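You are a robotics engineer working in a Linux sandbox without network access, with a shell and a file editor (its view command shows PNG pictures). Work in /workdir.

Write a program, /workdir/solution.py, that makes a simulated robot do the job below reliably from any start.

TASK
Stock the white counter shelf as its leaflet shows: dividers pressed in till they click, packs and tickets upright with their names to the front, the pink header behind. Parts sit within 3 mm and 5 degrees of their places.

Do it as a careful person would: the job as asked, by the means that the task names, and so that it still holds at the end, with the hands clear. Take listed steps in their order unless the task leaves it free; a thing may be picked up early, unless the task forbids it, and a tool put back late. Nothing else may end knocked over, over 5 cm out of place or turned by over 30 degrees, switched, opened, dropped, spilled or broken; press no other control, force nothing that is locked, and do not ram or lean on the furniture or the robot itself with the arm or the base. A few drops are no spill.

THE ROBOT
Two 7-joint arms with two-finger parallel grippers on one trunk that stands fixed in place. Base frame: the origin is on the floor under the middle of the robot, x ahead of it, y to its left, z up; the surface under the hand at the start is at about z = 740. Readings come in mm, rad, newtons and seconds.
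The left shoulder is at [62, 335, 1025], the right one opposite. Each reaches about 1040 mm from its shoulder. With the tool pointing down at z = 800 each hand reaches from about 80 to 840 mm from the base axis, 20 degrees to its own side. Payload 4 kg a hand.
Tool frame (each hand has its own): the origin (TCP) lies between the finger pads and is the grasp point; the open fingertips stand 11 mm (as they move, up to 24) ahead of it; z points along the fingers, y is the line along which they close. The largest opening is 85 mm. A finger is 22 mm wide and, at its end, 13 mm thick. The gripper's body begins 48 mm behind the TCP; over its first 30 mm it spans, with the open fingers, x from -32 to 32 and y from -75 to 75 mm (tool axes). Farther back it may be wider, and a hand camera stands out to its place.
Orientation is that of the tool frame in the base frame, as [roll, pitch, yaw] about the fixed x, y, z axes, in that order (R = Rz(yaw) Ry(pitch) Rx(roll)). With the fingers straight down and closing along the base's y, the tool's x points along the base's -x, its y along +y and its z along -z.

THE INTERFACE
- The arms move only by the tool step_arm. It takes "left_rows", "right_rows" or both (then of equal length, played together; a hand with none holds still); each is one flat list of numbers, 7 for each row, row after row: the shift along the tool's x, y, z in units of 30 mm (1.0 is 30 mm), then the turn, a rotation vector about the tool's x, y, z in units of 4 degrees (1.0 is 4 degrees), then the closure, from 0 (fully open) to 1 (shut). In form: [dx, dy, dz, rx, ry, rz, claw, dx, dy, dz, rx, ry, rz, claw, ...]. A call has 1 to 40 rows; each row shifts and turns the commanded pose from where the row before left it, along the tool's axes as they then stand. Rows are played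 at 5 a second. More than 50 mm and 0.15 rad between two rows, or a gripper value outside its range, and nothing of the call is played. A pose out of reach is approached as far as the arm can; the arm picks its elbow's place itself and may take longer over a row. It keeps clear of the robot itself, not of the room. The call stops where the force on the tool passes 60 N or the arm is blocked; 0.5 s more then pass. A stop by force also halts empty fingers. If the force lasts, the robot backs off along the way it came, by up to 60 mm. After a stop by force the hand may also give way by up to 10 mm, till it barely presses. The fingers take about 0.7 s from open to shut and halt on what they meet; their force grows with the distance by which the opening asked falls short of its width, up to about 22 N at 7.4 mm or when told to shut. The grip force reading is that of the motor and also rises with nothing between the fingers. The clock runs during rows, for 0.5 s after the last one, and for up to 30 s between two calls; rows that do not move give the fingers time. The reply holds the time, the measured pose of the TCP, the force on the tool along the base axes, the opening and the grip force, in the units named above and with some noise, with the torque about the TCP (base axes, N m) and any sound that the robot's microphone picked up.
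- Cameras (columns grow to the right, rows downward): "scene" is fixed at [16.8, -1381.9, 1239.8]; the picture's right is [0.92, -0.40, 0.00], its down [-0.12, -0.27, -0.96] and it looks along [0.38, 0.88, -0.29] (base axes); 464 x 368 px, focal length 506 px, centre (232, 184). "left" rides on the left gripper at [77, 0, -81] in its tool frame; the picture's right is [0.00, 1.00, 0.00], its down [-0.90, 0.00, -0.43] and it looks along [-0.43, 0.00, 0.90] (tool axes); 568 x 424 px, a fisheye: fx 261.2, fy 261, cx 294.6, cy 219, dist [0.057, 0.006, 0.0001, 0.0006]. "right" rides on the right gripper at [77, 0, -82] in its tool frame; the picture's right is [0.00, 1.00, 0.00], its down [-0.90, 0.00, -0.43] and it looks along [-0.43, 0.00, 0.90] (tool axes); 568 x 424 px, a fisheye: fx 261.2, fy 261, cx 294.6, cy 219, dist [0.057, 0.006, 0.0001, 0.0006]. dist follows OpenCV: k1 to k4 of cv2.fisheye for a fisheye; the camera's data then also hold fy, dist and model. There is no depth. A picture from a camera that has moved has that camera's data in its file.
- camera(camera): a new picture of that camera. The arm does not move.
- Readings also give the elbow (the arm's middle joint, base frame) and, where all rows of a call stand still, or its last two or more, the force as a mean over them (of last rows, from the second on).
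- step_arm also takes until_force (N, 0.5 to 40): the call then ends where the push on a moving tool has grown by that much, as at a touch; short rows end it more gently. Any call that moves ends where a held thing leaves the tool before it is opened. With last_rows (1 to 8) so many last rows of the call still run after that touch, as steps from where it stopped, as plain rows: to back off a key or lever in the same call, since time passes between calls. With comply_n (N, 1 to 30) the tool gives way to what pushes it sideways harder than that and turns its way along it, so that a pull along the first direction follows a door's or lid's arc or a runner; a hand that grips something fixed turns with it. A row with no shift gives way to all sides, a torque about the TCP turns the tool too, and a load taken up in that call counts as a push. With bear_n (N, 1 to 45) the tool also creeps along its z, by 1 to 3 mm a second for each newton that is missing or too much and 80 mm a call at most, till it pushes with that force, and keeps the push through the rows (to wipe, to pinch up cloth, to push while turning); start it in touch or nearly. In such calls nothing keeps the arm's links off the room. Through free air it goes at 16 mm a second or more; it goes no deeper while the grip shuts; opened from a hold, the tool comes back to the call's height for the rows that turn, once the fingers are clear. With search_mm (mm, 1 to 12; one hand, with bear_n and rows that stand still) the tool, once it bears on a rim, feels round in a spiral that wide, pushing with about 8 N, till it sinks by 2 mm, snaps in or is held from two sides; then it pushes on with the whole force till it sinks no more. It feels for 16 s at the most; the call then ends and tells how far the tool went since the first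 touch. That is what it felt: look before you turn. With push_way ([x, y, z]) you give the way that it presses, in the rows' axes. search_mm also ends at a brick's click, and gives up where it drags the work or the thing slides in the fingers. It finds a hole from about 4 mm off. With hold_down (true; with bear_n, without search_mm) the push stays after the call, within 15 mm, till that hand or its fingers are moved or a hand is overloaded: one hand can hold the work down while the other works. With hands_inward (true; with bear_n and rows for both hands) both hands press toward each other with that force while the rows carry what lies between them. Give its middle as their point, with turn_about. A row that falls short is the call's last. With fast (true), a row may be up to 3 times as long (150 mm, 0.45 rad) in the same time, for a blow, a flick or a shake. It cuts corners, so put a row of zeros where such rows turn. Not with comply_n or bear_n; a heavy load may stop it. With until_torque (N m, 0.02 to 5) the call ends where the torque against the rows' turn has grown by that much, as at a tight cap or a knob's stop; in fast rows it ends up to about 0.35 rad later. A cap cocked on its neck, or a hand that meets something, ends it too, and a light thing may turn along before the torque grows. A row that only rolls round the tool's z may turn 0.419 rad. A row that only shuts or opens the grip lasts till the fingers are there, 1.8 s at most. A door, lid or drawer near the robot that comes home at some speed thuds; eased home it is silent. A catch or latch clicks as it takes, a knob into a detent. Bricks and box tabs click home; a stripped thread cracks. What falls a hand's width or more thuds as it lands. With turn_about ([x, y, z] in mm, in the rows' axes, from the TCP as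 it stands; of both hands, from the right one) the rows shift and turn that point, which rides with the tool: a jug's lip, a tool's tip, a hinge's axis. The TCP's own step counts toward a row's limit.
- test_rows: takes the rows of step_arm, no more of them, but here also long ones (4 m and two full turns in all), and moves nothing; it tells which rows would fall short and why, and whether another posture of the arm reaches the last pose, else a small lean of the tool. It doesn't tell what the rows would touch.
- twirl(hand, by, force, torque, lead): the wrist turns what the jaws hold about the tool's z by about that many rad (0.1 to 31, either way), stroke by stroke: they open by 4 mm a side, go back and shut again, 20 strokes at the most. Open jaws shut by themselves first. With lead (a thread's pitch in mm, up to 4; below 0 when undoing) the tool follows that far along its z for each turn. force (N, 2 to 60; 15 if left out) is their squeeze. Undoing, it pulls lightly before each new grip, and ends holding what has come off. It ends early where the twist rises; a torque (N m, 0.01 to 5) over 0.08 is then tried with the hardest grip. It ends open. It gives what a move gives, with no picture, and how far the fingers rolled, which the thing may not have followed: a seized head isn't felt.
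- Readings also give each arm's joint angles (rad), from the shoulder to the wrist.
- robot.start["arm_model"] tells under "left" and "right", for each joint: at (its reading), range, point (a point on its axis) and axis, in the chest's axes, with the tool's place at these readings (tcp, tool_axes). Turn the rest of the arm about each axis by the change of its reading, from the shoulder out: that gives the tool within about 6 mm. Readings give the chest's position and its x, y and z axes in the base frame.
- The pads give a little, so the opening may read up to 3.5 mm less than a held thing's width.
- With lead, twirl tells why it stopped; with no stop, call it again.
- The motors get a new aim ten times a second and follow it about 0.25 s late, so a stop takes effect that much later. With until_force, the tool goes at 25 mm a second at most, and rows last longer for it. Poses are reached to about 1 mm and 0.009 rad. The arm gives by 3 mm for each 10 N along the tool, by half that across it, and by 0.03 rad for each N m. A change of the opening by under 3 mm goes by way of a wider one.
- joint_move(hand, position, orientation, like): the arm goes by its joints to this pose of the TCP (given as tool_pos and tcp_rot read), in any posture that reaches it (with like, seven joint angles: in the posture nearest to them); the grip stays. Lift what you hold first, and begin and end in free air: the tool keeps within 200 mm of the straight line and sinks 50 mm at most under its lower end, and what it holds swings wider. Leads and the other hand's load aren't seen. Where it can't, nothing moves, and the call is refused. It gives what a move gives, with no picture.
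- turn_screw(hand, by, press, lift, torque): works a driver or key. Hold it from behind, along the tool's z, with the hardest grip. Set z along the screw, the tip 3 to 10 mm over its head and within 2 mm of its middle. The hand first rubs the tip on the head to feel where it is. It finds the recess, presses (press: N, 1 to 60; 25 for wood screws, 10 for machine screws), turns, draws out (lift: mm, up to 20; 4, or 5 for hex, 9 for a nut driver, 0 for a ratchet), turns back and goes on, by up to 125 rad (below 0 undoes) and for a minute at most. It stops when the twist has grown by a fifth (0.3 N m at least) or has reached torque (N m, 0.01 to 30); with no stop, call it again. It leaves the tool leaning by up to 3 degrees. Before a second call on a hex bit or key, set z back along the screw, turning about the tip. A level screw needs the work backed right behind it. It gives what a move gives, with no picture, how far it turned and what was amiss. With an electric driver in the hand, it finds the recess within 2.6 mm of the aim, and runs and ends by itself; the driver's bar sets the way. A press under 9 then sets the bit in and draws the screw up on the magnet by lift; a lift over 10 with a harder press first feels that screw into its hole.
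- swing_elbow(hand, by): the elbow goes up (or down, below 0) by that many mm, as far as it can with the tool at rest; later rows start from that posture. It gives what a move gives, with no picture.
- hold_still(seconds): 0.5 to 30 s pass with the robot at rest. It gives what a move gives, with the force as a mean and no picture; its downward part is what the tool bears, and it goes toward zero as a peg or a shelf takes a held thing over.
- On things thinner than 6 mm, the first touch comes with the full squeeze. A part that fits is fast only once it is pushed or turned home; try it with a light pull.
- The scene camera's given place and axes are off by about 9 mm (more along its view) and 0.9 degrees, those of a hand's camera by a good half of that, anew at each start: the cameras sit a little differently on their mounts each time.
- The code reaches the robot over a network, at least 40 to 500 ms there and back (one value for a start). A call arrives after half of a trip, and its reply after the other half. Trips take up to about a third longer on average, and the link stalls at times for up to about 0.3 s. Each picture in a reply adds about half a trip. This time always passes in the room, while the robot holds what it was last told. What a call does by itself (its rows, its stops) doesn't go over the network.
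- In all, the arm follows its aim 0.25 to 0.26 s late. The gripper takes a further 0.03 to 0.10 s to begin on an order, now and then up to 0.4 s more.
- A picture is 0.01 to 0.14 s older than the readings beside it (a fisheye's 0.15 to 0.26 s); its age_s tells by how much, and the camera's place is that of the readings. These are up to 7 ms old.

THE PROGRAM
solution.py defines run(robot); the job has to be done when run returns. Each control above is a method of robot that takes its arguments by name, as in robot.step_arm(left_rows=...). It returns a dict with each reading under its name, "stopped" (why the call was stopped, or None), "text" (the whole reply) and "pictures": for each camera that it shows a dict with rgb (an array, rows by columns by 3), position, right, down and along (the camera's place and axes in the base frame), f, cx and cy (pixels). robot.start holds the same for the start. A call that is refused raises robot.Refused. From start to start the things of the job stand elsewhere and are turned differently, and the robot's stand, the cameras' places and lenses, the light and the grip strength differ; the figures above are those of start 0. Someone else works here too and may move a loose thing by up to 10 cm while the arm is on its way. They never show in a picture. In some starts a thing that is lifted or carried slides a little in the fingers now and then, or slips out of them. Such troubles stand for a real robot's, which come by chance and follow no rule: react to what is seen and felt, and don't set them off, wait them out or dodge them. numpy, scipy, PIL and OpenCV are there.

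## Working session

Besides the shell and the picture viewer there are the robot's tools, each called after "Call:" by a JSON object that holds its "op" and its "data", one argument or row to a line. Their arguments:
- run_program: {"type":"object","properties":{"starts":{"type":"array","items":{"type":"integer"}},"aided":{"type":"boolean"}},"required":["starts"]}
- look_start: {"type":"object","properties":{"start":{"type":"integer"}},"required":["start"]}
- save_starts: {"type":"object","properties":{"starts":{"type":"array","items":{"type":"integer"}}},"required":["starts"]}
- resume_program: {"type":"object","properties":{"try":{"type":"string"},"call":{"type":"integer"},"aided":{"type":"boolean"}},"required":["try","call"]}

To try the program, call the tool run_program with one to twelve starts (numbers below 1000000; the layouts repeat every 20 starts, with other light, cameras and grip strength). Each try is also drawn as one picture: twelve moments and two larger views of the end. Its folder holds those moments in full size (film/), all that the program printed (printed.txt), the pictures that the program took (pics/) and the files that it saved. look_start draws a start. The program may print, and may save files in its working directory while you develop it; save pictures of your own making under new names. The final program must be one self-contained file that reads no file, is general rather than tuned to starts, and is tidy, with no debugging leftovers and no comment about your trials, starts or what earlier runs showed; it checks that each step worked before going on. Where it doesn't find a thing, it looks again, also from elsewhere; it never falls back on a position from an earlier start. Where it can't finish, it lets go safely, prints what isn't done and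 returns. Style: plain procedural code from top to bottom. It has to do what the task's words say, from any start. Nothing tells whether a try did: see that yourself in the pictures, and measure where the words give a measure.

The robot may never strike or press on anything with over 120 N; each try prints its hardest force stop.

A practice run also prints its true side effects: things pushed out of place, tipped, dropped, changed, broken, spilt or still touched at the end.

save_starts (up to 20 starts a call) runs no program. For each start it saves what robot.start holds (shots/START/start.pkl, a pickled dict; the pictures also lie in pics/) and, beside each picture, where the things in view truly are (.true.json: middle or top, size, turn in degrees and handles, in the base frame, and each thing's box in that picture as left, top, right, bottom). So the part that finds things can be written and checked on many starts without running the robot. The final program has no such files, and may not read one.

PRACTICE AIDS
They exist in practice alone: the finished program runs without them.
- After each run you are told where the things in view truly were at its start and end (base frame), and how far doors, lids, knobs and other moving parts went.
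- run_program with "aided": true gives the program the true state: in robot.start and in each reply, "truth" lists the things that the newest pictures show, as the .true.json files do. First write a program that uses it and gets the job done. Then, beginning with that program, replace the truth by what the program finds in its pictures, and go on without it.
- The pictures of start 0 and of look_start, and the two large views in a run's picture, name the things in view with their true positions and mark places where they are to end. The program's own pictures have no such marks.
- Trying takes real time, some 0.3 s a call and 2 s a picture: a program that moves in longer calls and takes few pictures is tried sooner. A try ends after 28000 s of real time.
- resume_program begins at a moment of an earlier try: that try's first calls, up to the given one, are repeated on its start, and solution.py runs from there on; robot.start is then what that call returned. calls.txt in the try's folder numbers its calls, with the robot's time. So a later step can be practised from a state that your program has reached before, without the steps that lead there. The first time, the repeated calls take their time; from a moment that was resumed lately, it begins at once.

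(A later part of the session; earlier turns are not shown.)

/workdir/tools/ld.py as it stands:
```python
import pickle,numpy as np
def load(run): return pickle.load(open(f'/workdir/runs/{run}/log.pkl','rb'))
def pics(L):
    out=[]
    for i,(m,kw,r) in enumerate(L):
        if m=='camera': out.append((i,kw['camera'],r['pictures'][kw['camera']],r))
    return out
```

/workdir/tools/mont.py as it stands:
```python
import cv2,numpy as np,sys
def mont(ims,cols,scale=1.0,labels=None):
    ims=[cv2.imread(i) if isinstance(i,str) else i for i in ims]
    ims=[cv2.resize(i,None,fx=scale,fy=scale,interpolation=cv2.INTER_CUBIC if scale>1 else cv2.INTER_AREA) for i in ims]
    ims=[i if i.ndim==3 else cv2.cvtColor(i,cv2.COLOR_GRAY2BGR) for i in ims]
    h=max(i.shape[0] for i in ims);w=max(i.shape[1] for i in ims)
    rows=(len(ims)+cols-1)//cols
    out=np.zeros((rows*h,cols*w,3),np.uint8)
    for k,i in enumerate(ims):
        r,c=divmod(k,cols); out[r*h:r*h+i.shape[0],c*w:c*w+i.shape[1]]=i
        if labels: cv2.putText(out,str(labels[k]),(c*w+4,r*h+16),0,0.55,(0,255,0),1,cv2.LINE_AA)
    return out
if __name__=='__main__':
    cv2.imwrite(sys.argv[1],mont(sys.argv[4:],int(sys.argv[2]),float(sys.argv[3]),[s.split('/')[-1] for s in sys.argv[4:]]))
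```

```bash
cd /workdir; cat dev/p2_see.py
```

```text
# Shapes. A box is its lowest and its highest corner. The shelf's frame lies on the table under the
# middle of its lanes, a part's frame in its middle; x is the width, y points to the back, z up.

TABLE = 740.0
LANES = {'white': -144.0, 'yellow': -48.0, 'blue': 48.0, 'black': 144.0}
CORNERS = np.array([[x, y, z] for x in (0, 1) for y in (0, 1) for z in (0, 1)])


def box(x0, x1, y0, y1, z0, z1):
    return np.array([[x0, y0, z0], [x1, y1, z1]], float)


def centred(*size):
    return np.outer([-0.5, 0.5], size)


def grown(b, by):
    return b + np.outer([-1, 1], np.ones(3) * by)


def corners(b):
    return b[0] + CORNERS * (b[1] - b[0])


def lattice(b, step):
    """Points that fill a box up to its faces."""
    axes = [np.linspace(low, high, int(np.ceil((high - low) / step)) + 1) for low, high in b.T]
    return np.stack(np.meshgrid(*axes), -1).reshape(-1, 3)


def frame_of(b, step):
    """Points along a box's twelve edges."""
    points = lattice(b, step)
    return points[(np.isclose(points, b[0]) | np.isclose(points, b[1])).sum(1) >= 2]


def pillow():
    """Points on a pack: a box with round edges and slightly bulging sides."""
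    half, radius = np.array([37.3, 21.6, 35.7]), 9.5
    p = np.sin(lattice(centred(2, 2, 2), 0.17) * np.pi / 2)
    p = p[abs(p).max(1) > 0.999] * half
    core = np.clip(p, radius - half, half - radius)
    p = core + radius * unit(p - core)
    return p * (1 - (p / half) ** 2 @ [[0, 0.035, 0], [0.04, 0, 0], [0, 0.075, 0]])


def blade():
    arc = np.radians(np.arange(0, 91, 18))
    side = np.r_[[[59, -18]], np.c_[48 + 11 * np.cos(arc), 15 + 11 * np.sin(arc)]]
    return np.array([[x, sign * y, z] for x in (-1.5, 1.5) for sign in (-1, 1) for y, z in side])


SHELF_WALLS = [box(-196, 196, -80.5, 73.5, 0, 10), box(-196, 196, -66.5, -62.5, 0, 28),
               box(-196, -192, -66.5, 62.5, 0, 60), box(192, 196, -66.5, 62.5, 0, 60),
               box(-196, 196, 62.5, 73.5, 0, 75), box(-93.7, 93.7, 62.5, 73.5, 0, 91)]
SHELF_WALLS += [box(u - 31.4, u + 31.4, -79.9, -70.1, 0, 22) for u in LANES.values()]
SHELF_SLOTS = [box(-91.2, 91.2, 64.8, 71.2, 75, 91)]
SHELF_SLOTS += [box(u - 28.8, u + 28.8, -77.3, -72.7, 11, 22) for u in LANES.values()]
SHELF_BOXES = SHELF_WALLS + [box(-192, 192, -62.5, 62.5, 0, 20)]

SIZE = {'divider': (12, 123, 52), 'pack': (84, 44, 71.5), 'ticket': (56, 3, 36), 'header': (180, 4, 62)}
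PIECES = {'divider': [blade(), corners(box(-6, 6, -61.5, 61.5, -26, -18))],
          'pack': [pillow()],
          'ticket': [corners(centred(*SIZE['ticket']))],
          'header': [corners(centred(*SIZE['header']))],
          'shelf': [corners(b) for b in SHELF_BOXES]}
BOXES = {kind: [np.array([p.min(0), p.max(0)]) for p in pieces] for kind, pieces in PIECES.items()}
BOXES.update({'pack': [centred(*SIZE['pack'])], 'table': [box(-2000, 2000, -2000, 2000, -50, 0)],
              'leaflet': [box(-210, 210, -3, 6, z, z + 39) for z in range(0, 310, 39)],
              'ticket rack': [box(-31.5, 31.5, -5, 5, -26, -6), box(-52, 52, -18, 18, -26, -18)],
              'header rack': [box(-93, 93, -5.5, 5.5, -39, -15), box(-106, 106, -18, 18, -39, -31)]})
CORE = {'divider': (5, 120, 52), 'pack': (72, 41, 68), 'ticket': (56, 3, 36), 'header': (180, 4, 62),
        'shelf': (392, 150, 56)}
STRIPE = np.array([[-34, -15.6, 34.7], [34, -15.6, 34.7], [34, -9.8, 35.7], [-34, -9.8, 35.7]])
CHANCE = np.random.default_rng(0)
SEEDS = 9000


def fingertip(width):
    """How far the fingertips stand ahead of the TCP at this opening."""
    return 24.3 - 57 * (1 - np.sqrt(1 - ((width / 2 - 6) / 57) ** 2))


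def gripper_boxes(width):
    """Boxes in the tool frame that hold the fingers, their links and the gripper's body."""
    w, tip = width / 2, fingertip(width)
    side = [box(-11, 11, w, w + 13, tip - 20, tip), box(-11, 11, w, w + 16, tip - 40, tip - 20),
            box(-14, 14, w, w + 32, tip - 58, tip - 40), box(-20, 20, 0.6 * w, w + 10, tip - 75, tip - 45),
            box(-20, 20, 12, 72, -100, tip - 66)]
    return side + [b[::-1] * [0, -1, 0] + b * [1, 0, 1] for b in side] + [box(-38, 38, -45, 45, -150, -72)]


# Pictures. Colours are told apart by log(R/G), log(G/B) and log brightness, all taken against the
# table's wood; each shade has a middle and a spread.

SHADES = [('wood', (0, 0, 0), (0.06, 0.08, 0.45)), ('wood', (0.12, 0.12, -0.8), (0.06, 0.1, 0.45)),
          ('white', (-0.22, -0.35, 0.55), (0.08, 0.08, 0.35)), ('white', (-0.2, -0.32, -0.02), (0.08, 0.08, 0.22)),
          ('black', (-0.2, -0.32, -0.88), (0.1, 0.1, 0.32)), ('black', (-0.07, -0.12, -1.25), (0.08, 0.11, 0.33)),
          ('blue', (-0.66, -0.63, 0.15), (0.14, 0.09, 0.5)), ('yellow', (-0.1, 0.38, 0.2), (0.05, 0.14, 0.5)),
          ('pink', (0.55, -0.62, 0.1), (0.22, 0.13, 0.5)), ('teal', (-0.7, -0.28, -0.1), (0.2, 0.07, 0.5)),
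          ('orange', (0.2, 0.03, 0.25), (0.06, 0.1, 0.35)), ('ochre', (0.04, 0.39, 0.05), (0.04, 0.12, 0.4))]
GREYS = ['white', 'black']
STRIPES = {'white': 'orange', 'yellow': 'ochre', 'blue': 'white', 'black': 'teal'}


def tones(picture):
    r, g, b = np.log(cv2.GaussianBlur(picture['rgb'].astype(np.float32), (0, 0), 0.6) + 6).transpose(2, 0, 1)
    return np.dstack([r - g, g - b, (r + g + b) / 3])


def look(hand):
    picture = robot.camera(camera=hand)['pictures'][hand]
    pose = shift(*picture['position'])
    pose[:3, :3] = Rotation.from_matrix(np.c_[picture['right'], picture['down'], picture['along']]).as_matrix()
    view = {'hand': hand, 'pose': pose, 'picture': picture, 'tool': tool(hand), 'opening': opening(hand)}
    tone = tones(picture)
    if hand not in wood_tone:
        wood_tone[hand] = np.median(tone[(abs(tone[..., :2] - [0.28, 0.42]) < [0.2, 0.24]).all(2)], 0)
    odds = {}
    for colour, middle, spread in SHADES:
        distance = (((tone - np.float32(wood_tone[hand] + middle)) / np.float32(spread)) ** 2).sum(2)
        odds[colour] = odds.get(colour, 0) + (1 + distance / 6) ** -5
    total = sum(odds.values())
    view['shares'] = {colour: (255 * odd / total).astype(np.uint8) for colour, odd in odds.items()}
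    return view


def share(view, colours):
    """For each pixel, how likely it is to be of one of these colours."""
    return sum(view['shares'][colour].astype(np.float32) for colour in colours) / 255


def eye(view):
    return view['pose'] @ mount[view['hand']]


def project(view, points, camera=None):
    picture = view['picture']
    p = apply(inv(eye(view) if camera is None else camera), points)
    r = np.hypot(p[..., 0], p[..., 1]) + 1e-9
    angle = np.arctan2(r, p[..., 2])
    scale = angle * np.polyval([*picture['dist'][::-1], 1], angle ** 2) / r
    return p[..., :2] * scale[..., None] * [picture['f'], picture['fy']] + [picture['cx'] - 0.5, picture['cy'] - 0.5]


def sample(image, pixels, mode=cv2.INTER_LINEAR):
    return cv2.remap(image, pixels.astype(np.float32), None, mode)


def crosses(points, origins, boxes):
    """Which of the segments from the points to the origins pass through a box."""
    way = origins - points + 1e-9
    hit = np.zeros(way.shape[:-1], bool)
    for low, high in boxes:
        a, b = (low - points) / way, (high - points) / way
        enter, leave = np.minimum(a, b).max(-1), np.maximum(a, b).min(-1)
        hit |= (leave > np.maximum(enter, 0)) & (enter < 1)
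    return hit


def hidden(points, origin, pose, boxes, margin):
    return crosses(apply(inv(pose), points), apply(inv(pose), origin), [grown(b, margin) for b in boxes])


def cover(mask, view, pose, boxes):
    """Clears the pixels of the mask in which these boxes appear."""
    for b in boxes:
        pixels = project(view, apply(pose, frame_of(b, 25)))
        cv2.fillConvexPoly(mask, cv2.convexHull(np.round(pixels).astype(np.int32)), 0)


def clear_pixels(view):
    """A mask of the pixels that show neither the gripper nor the dark rim of the lens."""
    if 'clear' not in view:
        picture = view['picture']
        mask = np.zeros(picture['rgb'].shape[:2], np.uint8)
        cv2.circle(mask, (round(picture['cx']), round(picture['cy'])), round(1.12 * picture['f']), 1, -1)
        cover(mask, view, view['tool'], gripper_boxes(view['opening']))
        view['clear'] = cv2.erode(mask, np.ones((5, 5), np.uint8), borderValue=0)
    return view['clear']


# Fitting shapes to the edges in pictures.

def along_ring(ring, step):
    """Points along a closed chain of corners, each with the chain's direction there."""
    ways = np.roll(ring, -1, 0) - ring
    lengths = norm(ways, axis=1) + 1e-9
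    ends = np.cumsum(lengths)
    s = np.arange(step / 2, ends[-1], step)
    k = np.searchsorted(ends, s)
    ways = ways[k] / lengths[k, None]
    return ring[k] + (s - ends[k] + lengths[k])[:, None] * ways, ways


def outline(kind, origin, step):
    """Points on a shape's outline as seen from the origin, with the shape to their left."""
    found = []
    for i, piece in enumerate(PIECES[kind]):
        rays = piece - origin
        ahead = (rays / norm(rays, axis=1, keepdims=True)).mean(0)
        first = np.cross(ahead, np.eye(3)[abs(ahead).argmin()])
        flat = rays @ np.c_[first, np.cross(ahead, first)] / (rays @ ahead).clip(1e-3)[:, None]
        hull = cv2.convexHull(flat.astype(np.float32), clockwise=True, returnPoints=False)[:, 0]
        points, ways = along_ring(piece[hull], step)
        outward = np.cross(points - origin, ways)
        beside = points + 0.7 * outward / (norm(outward, axis=1, keepdims=True) + 1e-9)
        free = ~crosses(origin + 9 * (beside - origin), origin, BOXES[kind][:i] + BOXES[kind][i + 1:])
        found.append((points[free], ways[free]))
    return tuple(np.concatenate(a) for a in zip(*found))


def shelf_rims(origin):
    """Points on those upper edges of the shelf that show from the origin, with the top face to their left."""
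    rims = [along_ring(corners(b)[[3, 7, 5, 1]], 5) for b in SHELF_SLOTS]
    for b in SHELF_WALLS:
        points, ways = along_ring(corners(b)[[1, 5, 7, 3]], 5)
        beside = points + np.cross(ways, [0, 0, 1]) - [0, 0, 0.5]
        free = ~crosses(beside, beside + 0.01, SHELF_BOXES)
        rims.append((points[free], ways[free]))
    points, ways = (np.concatenate(a) for a in zip(*rims))
    shown = ~crosses(points, origin, [grown(b, -0.25) for b in SHELF_BOXES])
    return points[shown], ways[shown]


def find_edges(view, image, pose, points, ways, reach):
    """Looks across each predicted edge point for the picture's edge; in a one-channel image, for a rising one.

    Gives the points for which one was found, their edge pixels, the directions across them, and how
    many points were in view."""
    pixels = project(view, apply(pose, points))
    along = project(view, apply(pose, points + ways)) - pixels
    along /= norm(along, axis=1, keepdims=True) + 1e-9
    across = along[:, ::-1] * [1, -1]
    steps = np.arange(-4 * reach - 2, 4 * reach + 3) / 4
    lines = pixels[:, None] + steps[:, None] * across[:, None]
    if not len(lines):
        return points, pixels, across, 0
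    values = sum(sample(image, lines + k * along[:, None], cv2.INTER_CUBIC) for k in (-1, 0, 1)) / 3
    change = values[:, 4:] - values[:, :-4]
    strength = change if image.ndim == 2 else norm(change, axis=2) / np.sqrt(3)
    k = strength[:, 1:-1].argmax(1) + 1
    before, peak, after = (strength[np.arange(len(k)), k + i] for i in (-1, 0, 1))
    offset = steps[k + 2] + 0.125 * (before - after) / (before - 2 * peak + after - 1e-9)
    seen = sample(clear_pixels(view), lines, cv2.INTER_NEAREST).all(1)
    found = seen & (peak > 4) & (peak > before) & (peak >= after)
    return points[found], (pixels + offset[:, None] * across)[found], across[found], seen.sum()


def solve(errors, start, give, scale):
    """Robust least squares; give tells how far each unknown may be expected to lie from zero."""
    x, free = np.array(start, float), np.flatnonzero(give)
    prior = (0.7 / np.asarray(give, float)[free]) ** 2
    for _ in range(4):
        e = errors(x)
        J = np.array([(errors(x + 1e-5 * d) - e) / 1e-5 for d in np.eye(len(x))[free]]).T
        weighted = J.T / (1 + (e / scale) ** 2)
        x[free] -= np.linalg.solve(weighted @ J + np.diag(prior), weighted @ e + prior * x[free])
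    return x, errors(x)


def edge_errors(matches, pose, mounted=None):
    return np.concatenate([((project(view, apply(pose, points), mounted if mounted is None else view['pose'] @ mounted) - pixels)
                            * across).sum(1) for view, points, pixels, across, _ in matches])


def in_the_way(view, points, others):
    """Which of the points lie behind one of the other things, or next to its outline."""
    origin = eye(view)[:3, 3]
    blocked = np.zeros(len(points), bool)
    for other in others:
        if norm(other['pose'][:2, 3] - points[:, :2], axis=1).min(initial=1e9) < 320:
            blocked |= hidden(points + 2 * unit(origin - points), origin, other['pose'], BOXES[other['kind']], 1.0)
    return blocked


def fit_shelf(views, guess, others=(), calibrate=False, doubt=30.0):
    """Fits the shelf's pose, known to within doubt, to one hand's views; with calibrate, also how that camera sits.

    The outline against the wood gives the rough fit, the rims the fine one."""
    hand, x = views[0]['hand'], np.zeros(12)
    mounted = mount[hand]
    give = np.r_[np.multiply([1, 1, 0, 0, 0, 0.004], doubt), np.multiply([3, 3, 5, 0.007, 0.007, 0.007], calibrate)]
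    for rough, reach in ((True, 20), (True, 10), (True, 5), (False, 3), (False, 3), (False, 2), (False, 1.5)):
        pose, matches = guess @ twist(x), []
        for view in views:
            origin = apply(inv(pose), eye(view)[:3, 3])
            if rough:
                points, ways = outline('shelf', origin, 4)
                image = -20 * share(view, ['wood'])
            else:
                points, ways = shelf_rims(origin)
                image = view['picture']['rgb'][..., 2].astype(np.float32)
            shown = ~in_the_way(view, apply(pose, points), others)
            matches.append((view, *find_edges(view, image, pose, points[shown], ways[shown], reach)))
        if sum(len(match[1]) for match in matches) < 30:
            return guess, 0.0
        x, e = solve(lambda x: edge_errors(matches, guess @ twist(x), mounted @ twist(x[6:])), x, give, 0.25 * reach)
        mount[hand] = mounted @ twist(x[6:])
        for view in views * calibrate:
            view.pop('clear', None)
    return guess @ twist(x), (abs(e) < 1).sum() / sum(match[-1] for match in matches)


def colours_of(part):
    """The colours that a part's body may show in the light or in the shade, its own first."""
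    shown = {'ticket': list(LANES), 'divider': GREYS}.get(part['kind'], [part['colour']])
    return sorted(shown, key=lambda colour: colour != part['colour'])


def likeness(view, colours):
    """As share; but in front of the shelf, white tells nothing of a part whose own colour is another."""
    beside = np.ones(view['picture']['rgb'].shape[:2], np.uint8)
    if 'white' in colours[1:]:
        cover(beside, view, shelf['pose'], SHELF_BOXES)
    return share(view, colours) - share(view, ['white']) * (1 - beside)


def crease(kind, origin):
    """Points on the edge where a card's face meets its top; it lies close to the outline and is easily taken for it."""
    half = np.divide(SIZE[kind], 2)
    edge = lattice(box(-1, 1, 1, 1, 1, 1) * half * [1, np.sign(origin[1]), 1], 2.5)
    shown = np.full(len(edge), origin[2] > half[2] and abs(origin[1]) > 0.2 * norm(origin))
    return edge[shown], np.tile([1.0, 0, 0], (shown.sum(), 1))


def fit_part(part, views, guess, give, others=(), within=12, about=None):
    """Fits a part's outline to the views, from within so many pixels: first to its colour, then to edges of any kind.

    Give is its freedom along and about the base's axes, or those of about. Gives the pose and the share of
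    the outline that lies on an edge."""
    about = shift(*guess[:3, 3]) if about is None else about
    x, rest = np.zeros(6), inv(about) @ guess
    stripe = [STRIPES[part['colour']]] if part['kind'] == 'pack' else []
    for reach in [reach for reach in (12, 7, 4.5, 4, 3, 2, 1.5) if reach <= within]:
        pose, matches = about @ twist(x) @ rest, []
        for view in views:
            origin = apply(inv(pose), eye(view)[:3, 3])
            contours = [(*outline(part['kind'], origin, 2.5), colours_of(part) + stripe)]
            if stripe and unit(origin - STRIPE[0])[2] > 0.4:
                contours.append((*along_ring(STRIPE, 1.5), stripe))
            if within <= 2:
                contours.append((*crease(part['kind'], origin), None))
            for points, ways, colours in contours:
                shown = ~in_the_way(view, apply(pose, points), others)
                image = 20 * likeness(view, colours) if reach > 4 else view['picture']['rgb'].astype(np.float32)
                matches.append((view, *find_edges(view, image, pose, points[shown], ways[shown], reach)))
        if sum(len(match[1]) for match in matches) < 12:
            return guess, 0.0
        x, e = solve(lambda x: edge_errors(matches, about @ twist(x) @ rest), x, give, 0.3 * reach)
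    return about @ twist(x) @ rest, (abs(e) < 1).sum() / sum(match[-1] for match in matches)


# Searching by colour. A pose scores by how much more of the colour lies inside its outline than around it.

def colour_maps(colours, views, others):
    """For each view where these colours are, and which pixels count: not those of known things of such colour."""
    maps = []
    for view in views:
        counts = clear_pixels(view).copy()
        for other in others:
            if other['colour'] in (colours[:1] if other['kind'] == 'shelf' else colours + ['mixed']):
                cover(counts, view, other['pose'], [grown(b, 1.5) for b in BOXES[other['kind']]])
        maps.append((view, np.dstack([likeness(view, colours) * counts, counts])))
    return maps


def mean_colour(maps, poses, points, half=None):
    """The colour's mean at these points for each pose, and in how many views they show.

    With half, the points lie on the edges of a box of that half size, and only its outline counts."""
    placed = points @ poses[:, :3, :3].transpose(0, 2, 1) + poses[:, None, :3, 3]
    total = np.zeros((len(poses), 2))
    for view, image in maps:
        values = sample(image, project(view, placed))
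        if half is not None:
            origin = np.einsum('nij,ni->nj', poses[:, :3, :3], eye(view)[:3, 3] - poses[:, :3, 3])
            facing = np.isclose(abs(points), half) & (np.sign(points) * origin[:, None] > half)
            values *= (facing.sum(2) == 1)[..., None]
        total += values.mean(1)
    return total[:, 0] / (total[:, 1] + 1e-6), total[:, 1]


def contrast(maps, kind, poses):
    core = centred(*CORE[kind])
    step = max(CORE[kind]) / 4
    inside, shown = mean_colour(maps, poses, lattice(core * 0.88, step))
    around, _ = mean_colour(maps, poses, frame_of(grown(core, 5), step), core[1] + 5)
    return (inside - around) * np.minimum(1, shown / min(2.0, 0.7 * len(maps)))


def jiggled(poses, reach, loose):
    """The poses, each moved at random over the table; if loose, also up and down and out of level."""
    steps = CHANCE.normal(size=(len(poses), 6)) * reach * np.array([1, 1, loose, loose / 40, loose / 40, 1 / 40])
    moved = poses.copy()
    moved[:, :3, 3] += steps[:, :3]
    moved[:, :3, :3] = Rotation.from_rotvec(steps[:, 3:]).as_matrix() @ poses[:, :3, :3]
    return moved


def search(kind, maps, spots, rests, loose=False, count=4):
    """The best matching poses, with their scores, among these ways to rest on these spots."""
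    seeds = []
    for height in {round(rest[2, 3], 1) for rest in rests}:
        centres = np.array([shift(x, y, z + height) for x, y, z in spots])
        colour, shown = mean_colour(maps, centres, corners(centred(2, 2, 2)))
        around, _ = mean_colour(maps, centres, frame_of(centred(1.4, 1.4, 0) * max(CORE[kind]), max(CORE[kind]) / 2))
        likely = np.argsort((around / 2 - colour) * np.minimum(1, shown / min(2.0, 0.7 * len(maps))))[:SEEDS // len(rests)]
        seeds += [centres[likely] @ shift(z=-height) @ rest for rest in rests if round(rest[2, 3], 1) == height]
    seeds = np.concatenate(seeds)
    scores, found = contrast(maps, kind, seeds), []
    for _ in range(count):
        pose = seeds[scores.argmax()]
        scores[(norm(seeds[:, :3, 3] - pose[:3, 3], axis=1) < 20) & (abs(seeds[:, :3, :3] * pose[:3, :3]).sum(1).min(1) > 0.8)] = -1
        for reach in (5, 3.5, 2.5, 1.5, 1):
            tries = np.r_[pose[None], jiggled(np.tile(pose, (80, 1, 1)), reach, loose)]
            score = contrast(maps, kind, tries)
            pose = tries[score.argmax()]
        found.append((score.max(), pose))
    return sorted(found, key=lambda item: -item[0])


def stripe_scores(part, views, poses):
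    """How much more of its stripe's colour a pack has on the stripe than beside it, in each of these similar poses."""
    above = [view for view in views if unit(apply(inv(poses[0]), eye(view)[:3, 3]) - STRIPE[0])[2] > 0.25]
    maps = colour_maps([STRIPES[part['colour']]], above, [])
    line = lattice(box(-30, 30, -14, -11.5, 35.3, 35.3), 2.5)
    return mean_colour(maps, poses, line)[0] - mean_colour(maps, poses @ shift(y=8), line)[0]


def faces(kind, pose, views):
    """The tones of a card's printed face in each view that shows it, the best first. The header has two such faces."""
    width, thickness, height = SIZE[kind]
    x, z = np.meshgrid(np.linspace(-0.43, 0.43, 49) * width, np.linspace(0.42, -0.14, 21) * height)
    found = []
    for view, side in product(views, [pose, pose @ turn('z', 180)][:1 + (kind == 'header')]):
        origin = apply(inv(side), eye(view)[:3, 3])
        pixels = project(view, apply(side, np.dstack([x, np.full_like(x, -thickness / 2), z])))
        if unit(origin)[1] < -0.2 and sample(clear_pixels(view), pixels, cv2.INTER_NEAREST).mean() > 0.85:
            found.append((origin[1] / norm(origin) ** 3, sample(tones(view['picture']), pixels)))
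    return [face for _, face in sorted(found, key=lambda item: item[0])]


def print_match(card, pose, views, unseen=0.0):
    """How well the print that a card shows in this pose agrees with the print that it showed in its rack."""
    prints = [cv2.GaussianBlur(face[..., 2], (0, 0), 1.2) - cv2.GaussianBlur(face[..., 2], (0, 0), 6)
              for face in [card['face']] + faces(card['kind'], pose, views)]
    return max((cv2.matchTemplate(seen, prints[0][2:-2, 2:-2], cv2.TM_CCOEFF_NORMED).max() for seen in prints[1:]), default=unseen)
```

```bash
cd /workdir; ls -la runs/017_start8 runs/017_start2 runs/017_start18; cat tools/lib.py; cat tools/hist.py; ls tools
```

```text
runs/017_start18:
total 125520
drwxr-xr-x  4 agent agent      4096 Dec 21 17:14 .
drwxr-xr-x 69 agent agent      4096 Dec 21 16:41 ..
-rw-r--r--  1 agent agent     16200 Jan  1  1970 calls.txt
drwxr-xr-x  2 agent agent      4096 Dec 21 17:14 film
-rw-r--r--  1 agent agent   1342683 Jan  1  1970 film.png
-rw-r--r--  1 agent agent 127033182 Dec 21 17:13 log.pkl
-rw-r--r--  1 agent agent     21305 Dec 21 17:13 notes.txt
drwxr-xr-x  2 agent agent     16384 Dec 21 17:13 pics
-rw-r--r--  1 agent agent       614 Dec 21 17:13 printed.txt
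-rw-r--r--  1 agent agent     79384 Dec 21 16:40 solution.py

runs/017_start2:
total 268452
drwxr-xr-x  4 agent agent      4096 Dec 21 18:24 .
drwxr-xr-x 69 agent agent      4096 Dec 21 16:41 ..
-rw-r--r--  1 agent agent     28722 Jan  1  1970 calls.txt
drwxr-xr-x  2 agent agent      4096 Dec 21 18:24 film
-rw-r--r--  1 agent agent   1352974 Jan  1  1970 film.png
-rw-r--r--  1 agent agent 273320518 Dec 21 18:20 log.pkl
-rw-r--r--  1 agent agent     42813 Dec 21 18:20 notes.txt
drwxr-xr-x  2 agent agent     32768 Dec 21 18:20 pics
-rw-r--r--  1 agent agent      1910 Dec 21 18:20 printed.txt
-rw-r--r--  1 agent agent     79384 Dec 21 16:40 solution.py

runs/017_start8:
total 207200
drwxr-xr-x  4 agent agent      4096 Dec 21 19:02 .
drwxr-xr-x 69 agent agent      4096 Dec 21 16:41 ..
-rw-r--r--  1 agent agent     22390 Jan  1  1970 calls.txt
drwxr-xr-x  2 agent agent      4096 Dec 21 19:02 film
-rw-r--r--  1 agent agent   1416130 Jan  1  1970 film.png
-rw-r--r--  1 agent agent 210570727 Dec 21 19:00 log.pkl
-rw-r--r--  1 agent agent     35932 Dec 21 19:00 notes.txt
drwxr-xr-x  2 agent agent     20480 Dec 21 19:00 pics
-rw-r--r--  1 agent agent      1558 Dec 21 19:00 printed.txt
-rw-r--r--  1 agent agent     79384 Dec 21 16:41 solution.py
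import sys,types,pickle,os
sys.path.insert(0,'/workdir/tools')
from ld import *
from mont import mont
import cv2
def module(parts=('p1_base','p2_see')):
    M=types.ModuleType('M'); src='\n\n'.join(open(f'/workdir/dev/{p}.py').read() for p in parts)
    open('/tmp/M.py','w').write(src); exec(compile(src,'/tmp/M.py','exec'),M.__dict__); M.note=lambda *a:None; M.truth_error=M.truth_now=lambda *a:''; return M
class Fake:
    def __init__(s,r): s.r=r
    def camera(s,camera): return s.r
def views_of(M,L):
    V=[]
    M.wood_tone.clear()
    for h in M.HANDS: M.mount[h]=np.eye(4)
    for i,(m,kw,r) in enumerate(L):
        if 'right_tool_pos' in r: M.reading.clear(); M.reading.update(r)
        if m=='camera' and kw['camera']!='scene':
            M.robot=Fake(r); v=M.look(kw['camera']); v['i']=i; v['truth']=r.get('truth'); V.append(v)
    return V
def all_truth(L):
    d={}
    for m,kw,r in L:
        for t in r.get('truth',[]): d[(t['name'],tuple(t['centre']))]=t
    return list(d.values())
def draw(M,v,pts,scale=1.5,col=(0,0,255),im=None,r=.9):
    if im is None: im=cv2.resize(v['picture']['rgb'][...,::-1],None,fx=scale,fy=scale,interpolation=cv2.INTER_CUBIC)
    for p in (M.project(v,pts) if pts.shape[1]==3 else pts):
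        if abs(p).max()<3000: cv2.circle(im,tuple(np.round(((p+.5)*scale-.5)*16).astype(int).tolist()),int(r*16),col,-1,cv2.LINE_AA,4)
    return im
SURVEY=['008_start%d'%s for s in(14,15,22,33,39,45,48,52)]
np.set_printoptions(suppress=True,linewidth=200,precision=3)
ALL=('p1_base','p2_see','p3_room','p4_find','p5_job')
def tpart(M,t):
    n=t['name'];k=[k for k in('pack','divider','ticket','header') if k in n]
    if not k: return None
    k=k[0];c=n.split()[0] if k!='divider' else 'black'
    z=t['centre'][2]-(.25 if k=='pack' else 0)
    return dict(kind=k,colour=c,pose=M.shift(t['centre'][0],t['centre'][1],z)@M.turn('z',t['yaw']),place=None,hand=None)
def scene(M,run,upto=64):
    """survey views, calibrated; the shelf pose; true parts"""
    L=load(run)
    if run.startswith('008'): upto=len(L)
    V=views_of(M,L[:upto]); f=f'/workdir/runs/{run}/cal.pkl'
    if not os.path.exists(f):
        t=[t for t in L[0][2]['truth'] if 'shelf' in t['name']][0]
        S=M.shift(*t['centre'][:2],740)@M.turn('z',t['yaw'])@M.shift(y=2)
        for h,n in(('left',3),('right',5)):
            vs=[v for v in V[2:] if v['hand']==h][:n]
            for _ in range(2): S,q=M.fit_shelf(vs,S,calibrate=True)
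        pickle.dump((S,dict(M.mount)),open(f,'wb'))
    S,mt=pickle.load(open(f,'rb'));M.mount.update(mt)
    for v in V: v.pop('clear',None)
    P=[p for p in (tpart(M,t) for t in all_truth(L[:upto])) if p]
    return V,S,P
RUNS=SURVEY+['014_start%d'%s for s in(7,6,3,1)]
def state(M,run):
    """views, calibrated mounts from the notes, shelf"""
    import re,ast
    L=load(run);V=views_of(M,L)
    for line in open(f'/workdir/runs/{run}/notes.txt'):
        m=re.match(r'\[\d+\] shelf (left|right) (\[.*?\]) (\S+) (\S+) (\[.*?\]) (\[.*?\])',line)
        if m and float(m[4])>.74:
            T=M.twist(np.r_[ast.literal_eval(m[5]),np.array(ast.literal_eval(m[6]))/1000]);M.mount[m[1]]=T
            S=M.shift(*ast.literal_eval(m[2]),740)@M.turn('z',float(m[3]))
    M.mount['left']=np.eye(4)
    for v in V: v.pop('clear',None)
    for _ in range(2): M.leftq=M.fit_shelf(V[2:5],S,calibrate=True,doubt=0.5)[1]
    for v in V: v.pop('clear',None)
    M.shelf['pose']=S;M.fixtures[1:]=M.shelf,M.find_leaflet(V[:10])
    return L,V,S
def crop(M,v,pose,kind,scale=3,half=(75,55),outline=True,extra=None):
    c=M.project(v,pose[None,:3,3])[0]
    pts,_=M.outline(kind,M.apply(M.inv(pose),M.eye(v)[:3,3]),4)
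    im=draw(M,v,M.apply(pose,pts) if outline else np.zeros((0,3)),scale=scale,r=.8)
    if extra is not None: im=cv2.resize((255*extra).astype(np.uint8),im.shape[1::-1])[...,None].repeat(3,2)
    im=cv2.copyMakeBorder(im,600,600,600,600,0);x,y=(c*scale+600).astype(int);a,b=int(half[0]*scale),int(half[1]*scale)
    return im[y-b:y+b,x-a:x+a]
import sys;sys.path.insert(0,'/workdir/tools')
from ld import *
def hist(run,a,b,name,h='right'):
    L=load(run);last=None
    for i in range(a,min(b,len(L))):
        m,kw,r=L[i]
        if r.get(h+'_tool_pos'): last=np.array(r[h+'_tool_pos'])
        c=[t for t in r.get('truth',[]) if name in t['name']]
        c=sorted(c,key=lambda t:np.linalg.norm(np.array(t['centre'])-last))[:1] if last is not None else c
        print(i,m[:4],len(kw.get(h+'_rows',[]))//7,kw.get('until_force',''),r.get(h+'_tool_pos'),r.get(h+'_gripper_width'),'F',r.get(h+'_ft_force'),r.get(h+'_wrist_torque'),[(t['centre'],t['yaw'],t['tilt']) for t in c],(r.get('stopped') or '').replace('(right hand): the force on the tool changed by as much','')[:30],r.get('heard',''))
if __name__=='__main__': hist(sys.argv[1],int(sys.argv[2]),int(sys.argv[3]),sys.argv[4],*sys.argv[5:])
a_.py
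ba.py
ed.py
geo.py
hist.py
ld.py
lib.py
mont.py
names.py
shelffit.py
shelfmeas.py
t1.py
t10.py
t11.py
t12.py
t13.py
t14.py
t15.py
t16.py
t17.py
t18.py
t19.py
t2.py
t20.py
t21.py
t22.py
t23.py
t24.py
t3.py
t4.py
t5.py
t6.py
t7.py
t8.py
t9.py
truth.py
```

```bash
cd /workdir; cp -r dev dev_017; cat runs/017_start8/printed.txt; grep -v "^\[[0-9]*\] fits" runs/017_start8/notes.txt | cut -c1-260 | head -150
```

```text
Trying again: the part slipped out of the fingers.
Trying again: the part slipped out of the fingers.
Trying again: the part slipped out of the fingers.
Trying again: no hand can take the divider.
Trying again: no hand can take the divider.
Trying again: no hand can take the divider.
Trying again: no hand can take the divider.
Trying again: no hand can take the divider.
Trying again: no hand can take the divider.
Trying again: no hand can take the divider.
Trying again: no hand can take the divider.
Trying again: no hand can take the divider.
Trying again: no hand can take the divider.
Trying again: no hand can take the divider.
Trying again: there is no room to push the yellow pack.
Trying again: there is no room to push the yellow pack.
Trying again: there is no room to push the yellow pack.
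Trying again: there is no room to push the yellow pack.
Trying again: there is no room to push the yellow pack.
Trying again: the yellow ticket did not go in.
Trying again: the yellow ticket is not seen in its place.
Trying again: the yellow ticket is not where it was.
Trying again: no hand can take the yellow ticket.
Trying again: no hand can take the yellow ticket.
Trying again: no hand can take the yellow ticket.
Trying again: no hand can take the yellow ticket.
Trying again: no hand can take the yellow ticket.
Trying again: no hand can take the yellow ticket.
Trying again: no hand can take the yellow ticket.
Trying again: no hand can take the yellow ticket.
Trying again: no hand can take the yellow ticket.
Not done: yellow ticket, divider
[4] leaflet [135.0, 0.0] 2.98
[11] shelf left [561.29, -106.98] -92.97 0.91 [-3.92, 1.23, 1.09] [-0.19, 2.5, 8.39]
[11] leaflet [120.0, -10.0] 3.21
[22] shelf right [561.69, -108.53] -92.7 0.92 [-1.84, 8.22, 4.98] [-4.87, 4.35, -10.02]
[22] leaflet [120.0, 0.0] 3.14
[22] left again 0.91 [-4.1, 1.29, 1.13] [-0.23, 3.74, 5.69]
[59] match white pack False [600.38, 322.07, 775.75] -123.7 0.0 0.86 0.88 [2.44, 1.56, 2.44, 1.56]
[59] match white pack False [483.33, -372.87, 775.75] -82.37 0.0 0.88 0.92 [2.68, 1.5, 2.68, 1.49]
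[59] match yellow pack False [475.13, 156.51, 775.75] 161.57 0.0 0.83 0.86 [1.39, 2.64, 1.39, 2.64]
[59] match yellow pack False [604.2, -502.13, 775.75] 58.45 0.0 0.84 0.85 [1.5, 2.46, 1.5, 2.45]
[59] match blue pack False [588.76, 201.01, 775.75] 87.01 0.0 0.87 0.9 [1.4, 2.73, 1.4, 2.73]
[59] match blue pack False [443.74, -466.97, 775.75] 165.31 0.0 0.82 0.93 [1.54, 2.7, 1.54, 2.7]
[59] match black pack False [442.1, 310.78, 775.75] 101.29 0.0 0.48 0.76 [1.02, 2.16, 0.67, 1.48]
[59] match black pack False [612.31, -370.38, 775.75] -89.33 0.0 0.45 0.66 [2.08, 0.97, 0.69, 0.65]
[59] match white pack False [600.38, 322.07, 775.75] -123.69 0.0 0.86 0.88 [2.44, 1.56, 2.3, 1.42]
[59] match white pack False [778.96, -307.4, 775.75] 179.41 0.0 0.51 0.41 [0.78, 0.92, 0.78, 0.92]
[59] match yellow pack False [475.13, 156.51, 775.75] 161.57 0.0 0.83 0.86 [1.39, 2.64, 1.39, 2.64]
[59] match yellow pack False [380.27, -539.87, 775.75] 179.4 0.0 0.01 0.0 [0.01, 0.01, 0.01, 0.01]
[59] match blue pack False [425.45, 297.4, 775.75] 97.68 0.0 0.0 0.0 [0.15, -0.0, -0.1, 0.46]
[59] match blue pack False [443.74, -466.97, 775.75] 165.31 0.0 0.82 0.93 [1.54, 2.7, 1.52, 2.68]
[59] match black pack False [608.12, 283.35, 775.75] -133.17 0.0 0.14 0.0 [0.15, 0.14, 0.13, 0.13]
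[59] match black pack False [612.32, -370.37, 775.75] -89.35 0.0 0.45 0.66 [2.08, 0.97, 0.64, 0.48]
[59] match pink header False [341.7, -424.94, 779.0] -90.08 0.0 0.86 0.99 [2.24, 1.64, 2.24, 1.64]
[59] match mixed ticket False [336.54, 47.28, 766.0] -90.04 0.0 0.85 0.98 [2.24, 1.64, 2.2, 1.58]
[59] match mixed ticket False [336.55, -27.98, 766.0] -89.72 0.0 0.84 1.0 [2.24, 1.62, 2.24, 1.62]
[59] match mixed ticket False [336.43, 197.49, 766.0] -90.02 0.0 0.67 1.0 [2.07, 1.47, 1.73, 1.14]
[59] match mixed ticket False [336.28, 122.49, 766.0] -90.39 0.0 0.66 0.73 [1.79, 1.16, 1.38, 0.82]
[59] match divider False [383.74, -219.95, 766.0] 73.1 0.0 0.94 0.92 [1.85, 1.86, 1.74, 1.73]
[59] match divider False [365.04, -96.01, 766.0] -79.2 0.0 0.92 0.82 [1.74, 1.73, 1.66, 1.65]
[59] match divider False [362.0, -153.94, 766.0] 80.64 0.0 0.76 0.95 [1.71, 1.72]
[63] hover divider [0.35, 0.18, 0.0] 0.0 1.0 0.7 T[-0.2, -1.2, 0.0] y0 t0
[66] closed divider right [-0.47, -0.26, 0.4] 3.2 [-0.1, 0.9, -0.1]
[66] route divider [544.72, -202.42] 46.0 46.0 46.0
[76]    >> stopped in row 22 (right hand): the force on the tool changed by as much as was asked; the ['heard: snap']
[76] mouth divider 0 0 0.3 [-0.32, -0.94, 0.3] [5.5, -0.6, -1.1] T[0.4, 0.2, 0.0] y-0 t0
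[76]   then 0.3 [-0.32, -0.94, 0.3] T[0.4, 0.2, 0.0] y-0 t0
[82] shelf check [-0.1, 0.28] -0.02 0.86
[85] hover divider [0.35, 0.8, 0.0] 0.15 1.0 0.76 T[0.6, -0.8, 0.0] y-0 t0
[90] closed divider right [0.04, -0.13, 0.6] 3.1 [-0.1, -0.3, 0.7]
[90] route divider [414.26, -202.42] 40.0 46.0 46.0
[91]    >> stopped in row 26 (right hand): the held thing left the tool; the commanded pose is now th []
[91] MISHAP the part slipped out of the fingers
[92] DROPPED divider [420.47, -198.87, 812.3] 0.0 NOW [405.0, -202.0, 766.0] yaw -94.0 tilt 0
[103] neighbours [('divider', np.float64(0.88), [0.4, 0.1])]
[103] match divider False [404.17, -201.95, 766.0] -94.32 0.0 0.79 0.9 [1.68, 1.69, 1.68, 1.68]
[103] match divider True [404.24, -201.93, 766.44] -94.32 0.23 0.83 0.92 [1.73, 1.75]
[103] again divider [404.17, -201.95, 766.0] -94.32 0.0 0.84 T[-102.8, -46.0, 0.0] y15 t0
[106] hover divider [-0.13, -1.14, 0.0] -0.15 0.97 0.86 T[-102.5, -45.2, 0.0] y15 t0
[109] closed divider right [0.05, 0.12, -0.3] 3.1 [0.0, -1.0, 0.0]
[109] route divider [414.26, -187.43] 40.0 46.0 46.0
[110]    >> stopped in row 9 (right hand): the held thing left the tool; the commanded pose is now the []
[110] MISHAP the part slipped out of the fingers
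[111] DROPPED divider [405.55, -196.92, 807.3] 0.0 NOW [366.0, -96.0, 766.0] yaw -79.0 tilt 0
[122] neighbours [('divider', np.float64(0.88), [0.5, 0.1])]
[122] match divider False [404.19, -200.83, 766.0] -94.4 0.0 0.78 0.9 [1.68, 1.68, 1.68, 1.68]
[122] match divider True [404.3, -200.76, 766.37] -94.41 0.5 0.81 0.89 [1.68, 1.7, 1.66, 1.67]
[122] again divider [404.19, -200.83, 766.0] -94.4 0.0 0.84 T[-101.6, -46.1, 0.0] y15 t0
[125] hover divider [-0.39, -0.48, 0.0] -0.1 0.99 0.85 T[-101.1, -45.8, 0.0] y15 t0
[127] closed divider right [-0.15, 0.12, -0.4] 3.2 [-0.6, 0.0, 0.9]
[127] route divider [414.26, -187.43] 40.0 46.0 46.0
[138]    >> stopped in row 27 (right hand): the force on the tool changed by as much as was asked; the ['heard: snap']
[138] mouth divider 0 0 0.2 [-0.13, -1.08, 0.2] [-0.8, -0.1, -1.2] T[95.7, -0.4, 0.0] y-0 t0
[138]   then 0.2 [-0.13, -1.08, 0.2] T[95.7, -0.4, 0.0] y-0 t0
[144] shelf check [0.14, -0.06] 0.04 0.87
[147] hover divider [-0.18, -0.71, 0.0] 0.18 1.0 0.71 T[0.4, 1.7, 0.0] y0 t0
[150] closed divider right [0.19, 0.61, 0.1] 3.1 [-0.6, 0.4, -0.4]
[150] route divider [428.76, -67.55] 40.0 46.0 46.0
[151]    >> stopped in row 33 (right hand): the held thing left the tool; the commanded pose is now th []
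[151] MISHAP the part slipped out of the fingers
[152] DROPPED divider [537.23, -21.17, 812.7] 0.0 NOW [563.0, -108.0, 777.0] yaw -93.0 tilt 0
[163] neighbours []
[163] match divider False [453.67, -51.15, 766.0] 48.97 0.0 0.42 0.19 [0.54, 0.53, 0.6, 0.6]
[163] match divider True [449.1, -52.75, 759.4] 68.32 88.31 0.79 0.85 [1.64, 1.39, 1.3, 1.13]
[163] again divider [449.1, -52.75, 759.4] 68.32 88.31 0.82 T[-0.4, -0.7, 1.0] y85 t91
[172] match divider False [442.22, -67.46, 766.0] -109.2 0.0 0.38 0.14 [0.51, 0.52, 0.48, 0.49]
[172] match divider True [449.24, -52.22, 759.25] 68.3 91.16 0.68 0.82 [1.5, 1.22, 0.99, 1.05]
[172] again divider [449.24, -52.22, 759.25] 68.3 91.16 0.74 T[-0.6, -0.8, 0.5] y85 t91
[172] MISHAP no hand can take the divider
[182] neighbours [('blue ticket', np.float64(0.93), [0.4, 0.4])]
[182] match divider False [441.37, -69.54, 766.0] -111.86 0.0 0.41 0.23 [0.63, 0.63, 0.52, 0.52]
[182] match divider True [449.14, -52.26, 759.36] 68.34 90.77 0.73 0.8 [1.52, 1.28, 0.97, 1.0]
[182] again divider [449.14, -52.26, 759.36] 68.34 90.77 0.76 T[-0.5, -0.8, 0.6] y85 t91
[182] MISHAP no hand can take the divider
[191] neighbours [('blue ticket', np.float64(0.89), [0.5, 0.4])]
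[191] match divider False [442.02, -68.47, 766.0] -109.66 0.0 0.4 0.17 [0.58, 0.58, 0.55, 0.56]
[191] match divider True [449.31, -52.32, 759.44] 68.33 90.63 0.73 0.81 [1.54, 1.27, 0.95, 0.97]
[191] again divider [449.31, -52.32, 759.44] 68.33 90.63 0.77 T[-0.4, -0.6, 0.6] y85 t91
[191] MISHAP no hand can take the divider
[200] neighbours [('blue ticket', np.float64(0.91), [0.7, 0.2])]
[200] match divider False [441.22, -69.63, 766.0] -112.05 0.0 0.4 0.22 [0.62, 0.63, 0.49, 0.49]
[200] match divider True [449.17, -52.18, 759.39] 68.19 91.15 0.72 0.85 [1.56, 1.35, 1.0, 1.01]
[200] again divider [449.17, -52.18, 759.39] 68.19 91.15 0.78 T[-0.4, -0.8, 0.5] y85 t91
[200] MISHAP no hand can take the divider
[209] neighbours [('blue ticket', np.float64(0.94), [0.8, 0.3])]
[209] match divider False [445.48, -59.64, 766.0] 41.56 0.0 0.4 0.14 [0.54, 0.54, 0.5, 0.51]
[209] match divider True [449.14, -52.34, 759.03] 68.27 90.75 0.76 0.83 [1.59, 1.32, 1.54, 1.27]
[209] again divider [449.14, -52.34, 759.03] 68.27 90.75 0.79 T[-0.8, -0.9, 0.6] y85 t91
[209] MISHAP no hand can take the divider
[218] neighbours [('blue ticket', np.float64(0.94), [0.6, 0.3])]
[218] match divider False [441.57, -69.38, 766.0] -111.88 0.0 0.4 0.22 [0.58, 0.61, 0.52, 0.52]
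[218] match divider True [449.23, -52.23, 759.51] 68.22 90.92 0.71 0.82 [1.53, 1.31, 1.01, 0.98]
[218] again divider [449.23, -52.23, 759.51] 68.22 90.92 0.76 T[-0.3, -0.7, 0.5] y85 t91
[218] MISHAP no hand can take the divider
[227] neighbours [('blue ticket', np.float64(0.93), [0.5, 0.3])]
[227] match divider False [441.61, -69.38, 766.0] -111.41 0.0 0.4 0.2 [0.58, 0.6, 0.53, 0.52]
[227] match divider True [449.26, -52.34, 759.32] 68.2 90.65 0.7 0.82 [1.51, 1.25, 0.96, 0.97]
[227] again divider [449.26, -52.34, 759.32] 68.2 90.65 0.75 T[-0.5, -0.7, 0.6] y85 t91
[227] MISHAP no hand can take the divider
[236] neighbours [('blue ticket', np.float64(0.91), [0.7, 0.3])]
[236] match divider False [441.64, -68.45, 766.0] -109.73 0.0 0.4 0.18 [0.58, 0.58, 0.51, 0.51]
[236] match divider True [449.26, -52.38, 759.15] 68.23 90.26 0.72 0.83 [1.56, 1.27, 0.99, 1.0]
[236] again divider [449.26, -52.38, 759.15] 68.23 90.26 0.78 T[-0.7, -0.7, 0.6] y85 t91
[236] MISHAP no hand can take the divider
[245] neighbours [('blue ticket', np.float64(0.86), [0.6, 0.3])]
[245] match divider False [441.5, -69.58, 766.0] 67.79 0.0 0.4 0.24 [0.64, 0.63, 0.51, 0.51]
[245] match divider True [449.22, -52.36, 759.2] 68.26 91.0 0.74 0.81 [1.54, 1.32, 0.98, 1.03]
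[245] again divider [449.22, -52.36, 759.2] 68.26 91.0 0.77 T[-0.6, -0.8, 0.6] y85 t91
[245] MISHAP no hand can take the divider
[254] neighbours [('blue ticket', np.float64(0.91), [0.7, 0.1])]
[254] match divider False [442.38, -66.44, 766.0] 72.42 0.0 0.41 0.18 [0.58, 0.57, 0.52, 0.5]
[254] match divider True [449.17, -52.38, 759.13] 68.26 90.86 0.74 0.83 [1.57, 1.29, 0.99, 0.94]
[254] again divider [449.17, -52.38, 759.13] 68.26 90.86 0.78 T[-0.7, -0.8, 0.6] y85 t91
[254] MISHAP no hand can take the divider
[263] neighbours [('blue ticket', np.float64(0.94), [0.8, 0.3])]
[263] match divider False [442.05, -69.53, 766.0] -112.07 0.0 0.41 0.23 [0.64, 0.64, 0.53, 0.52]
[263] match divider True [449.23, -52.26, 759.42] 68.27 91.07 0.73 0.81 [1.54, 1.3, 1.0, 0.96]
[263] again divider [449.23, -52.26, 759.42] 68.27 91.07 0.77 T[-0.4, -0.7, 0.5] y85 t91
[263] MISHAP no hand can take the divider
[266] hover white pack [-0.12, -0.14, 0.0] -0.06 0.87 0.85 T[0.3, 0.8, 0.2] y0 t0
[268] closed white pack right [0.47, -0.26, -0.15] 43.8 [-0.4, -0.8, -0.5]
[268] route white pack [385.27, -232.39] 40.0 58.099998474121094 58.099998474121094
[279] set down True [-1.02, 0.04, 0.5] T[-0.8, 0.4, 0.2] y-0 t0
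[286] pushed white pack False [-0.75, -0.91, 0.04] T[-1.1, -0.6, 0.2] y1 t0
[291] shelf check [0.02, 0.93] -0.21 0.95
[291] measure white pack [-1.24, -2.88, 0.0] [0.0, 0.0, 0.15] 0.8 TRUE T[-1.2, -2.1, 0.2] y1 t0
[295] pushed white pack False [-0.44, -0.85, 0.1] T[-1.2, -1.1, 0.2] y1 t0
[300] shelf check [-0.12, 0.06] -0.01 0.96
[300] measure white pack [-1.1, -1.64, 0.0] [0.0, 0.0, 0.17] 0.77 TRUE T[-1.1, -1.2, 0.2] y1 t0
[303] hover black pack [0.87, -0.17, 0.0] 0.0 0.73 0.57 T[-1.2, 0.9, 0.2] y0 t0
[305] closed black pack right [0.45, -0.14, 0.45] 43.4 [0.1, 0.1, -0.3]
[305] route black pack [428.76, -352.28] 40.0 40.0 40.0
[314] set down True [-0.38, 0.38, 0.2] T[-1.5, 0.3, 0.2] y1 t0
[321] pushed black pack False [1.0, -1.06, 0.0] T[-0.7, -1.6, 0.2] y-0 t0
[326] shelf check [0.09, 0.37] -0.06 0.89
[326] measure black pack [-1.43, -2.32, 0.0] [0.0, 0.0, 0.2] 0.61 TRUE T[-0.8, -1.9, 0.2] y-0 t0
[331] pushed black pack False [0.31, -0.31, 0.32] T[-0.9, -0.9, 0.2] y-0 t0
[336] shelf check [0.02, -0.13] -0.03 0.9
[336] measure black pack [-1.41, -1.36, 0.0] [0.0, 0.0, -0.09] 0.63 TRUE T[-0.9, -0.7, 0.2] y-0 t0
[339] hover blue pack [-0.13, -0.01, 0.0] 0.17 0.87 0.77 T[-0.1, -0.0, 0.2] y-0 t0
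[341] closed blue pack right [-0.25, -0.05, 0.45] 43.6 [0.0, -0.1, 0.0]
```

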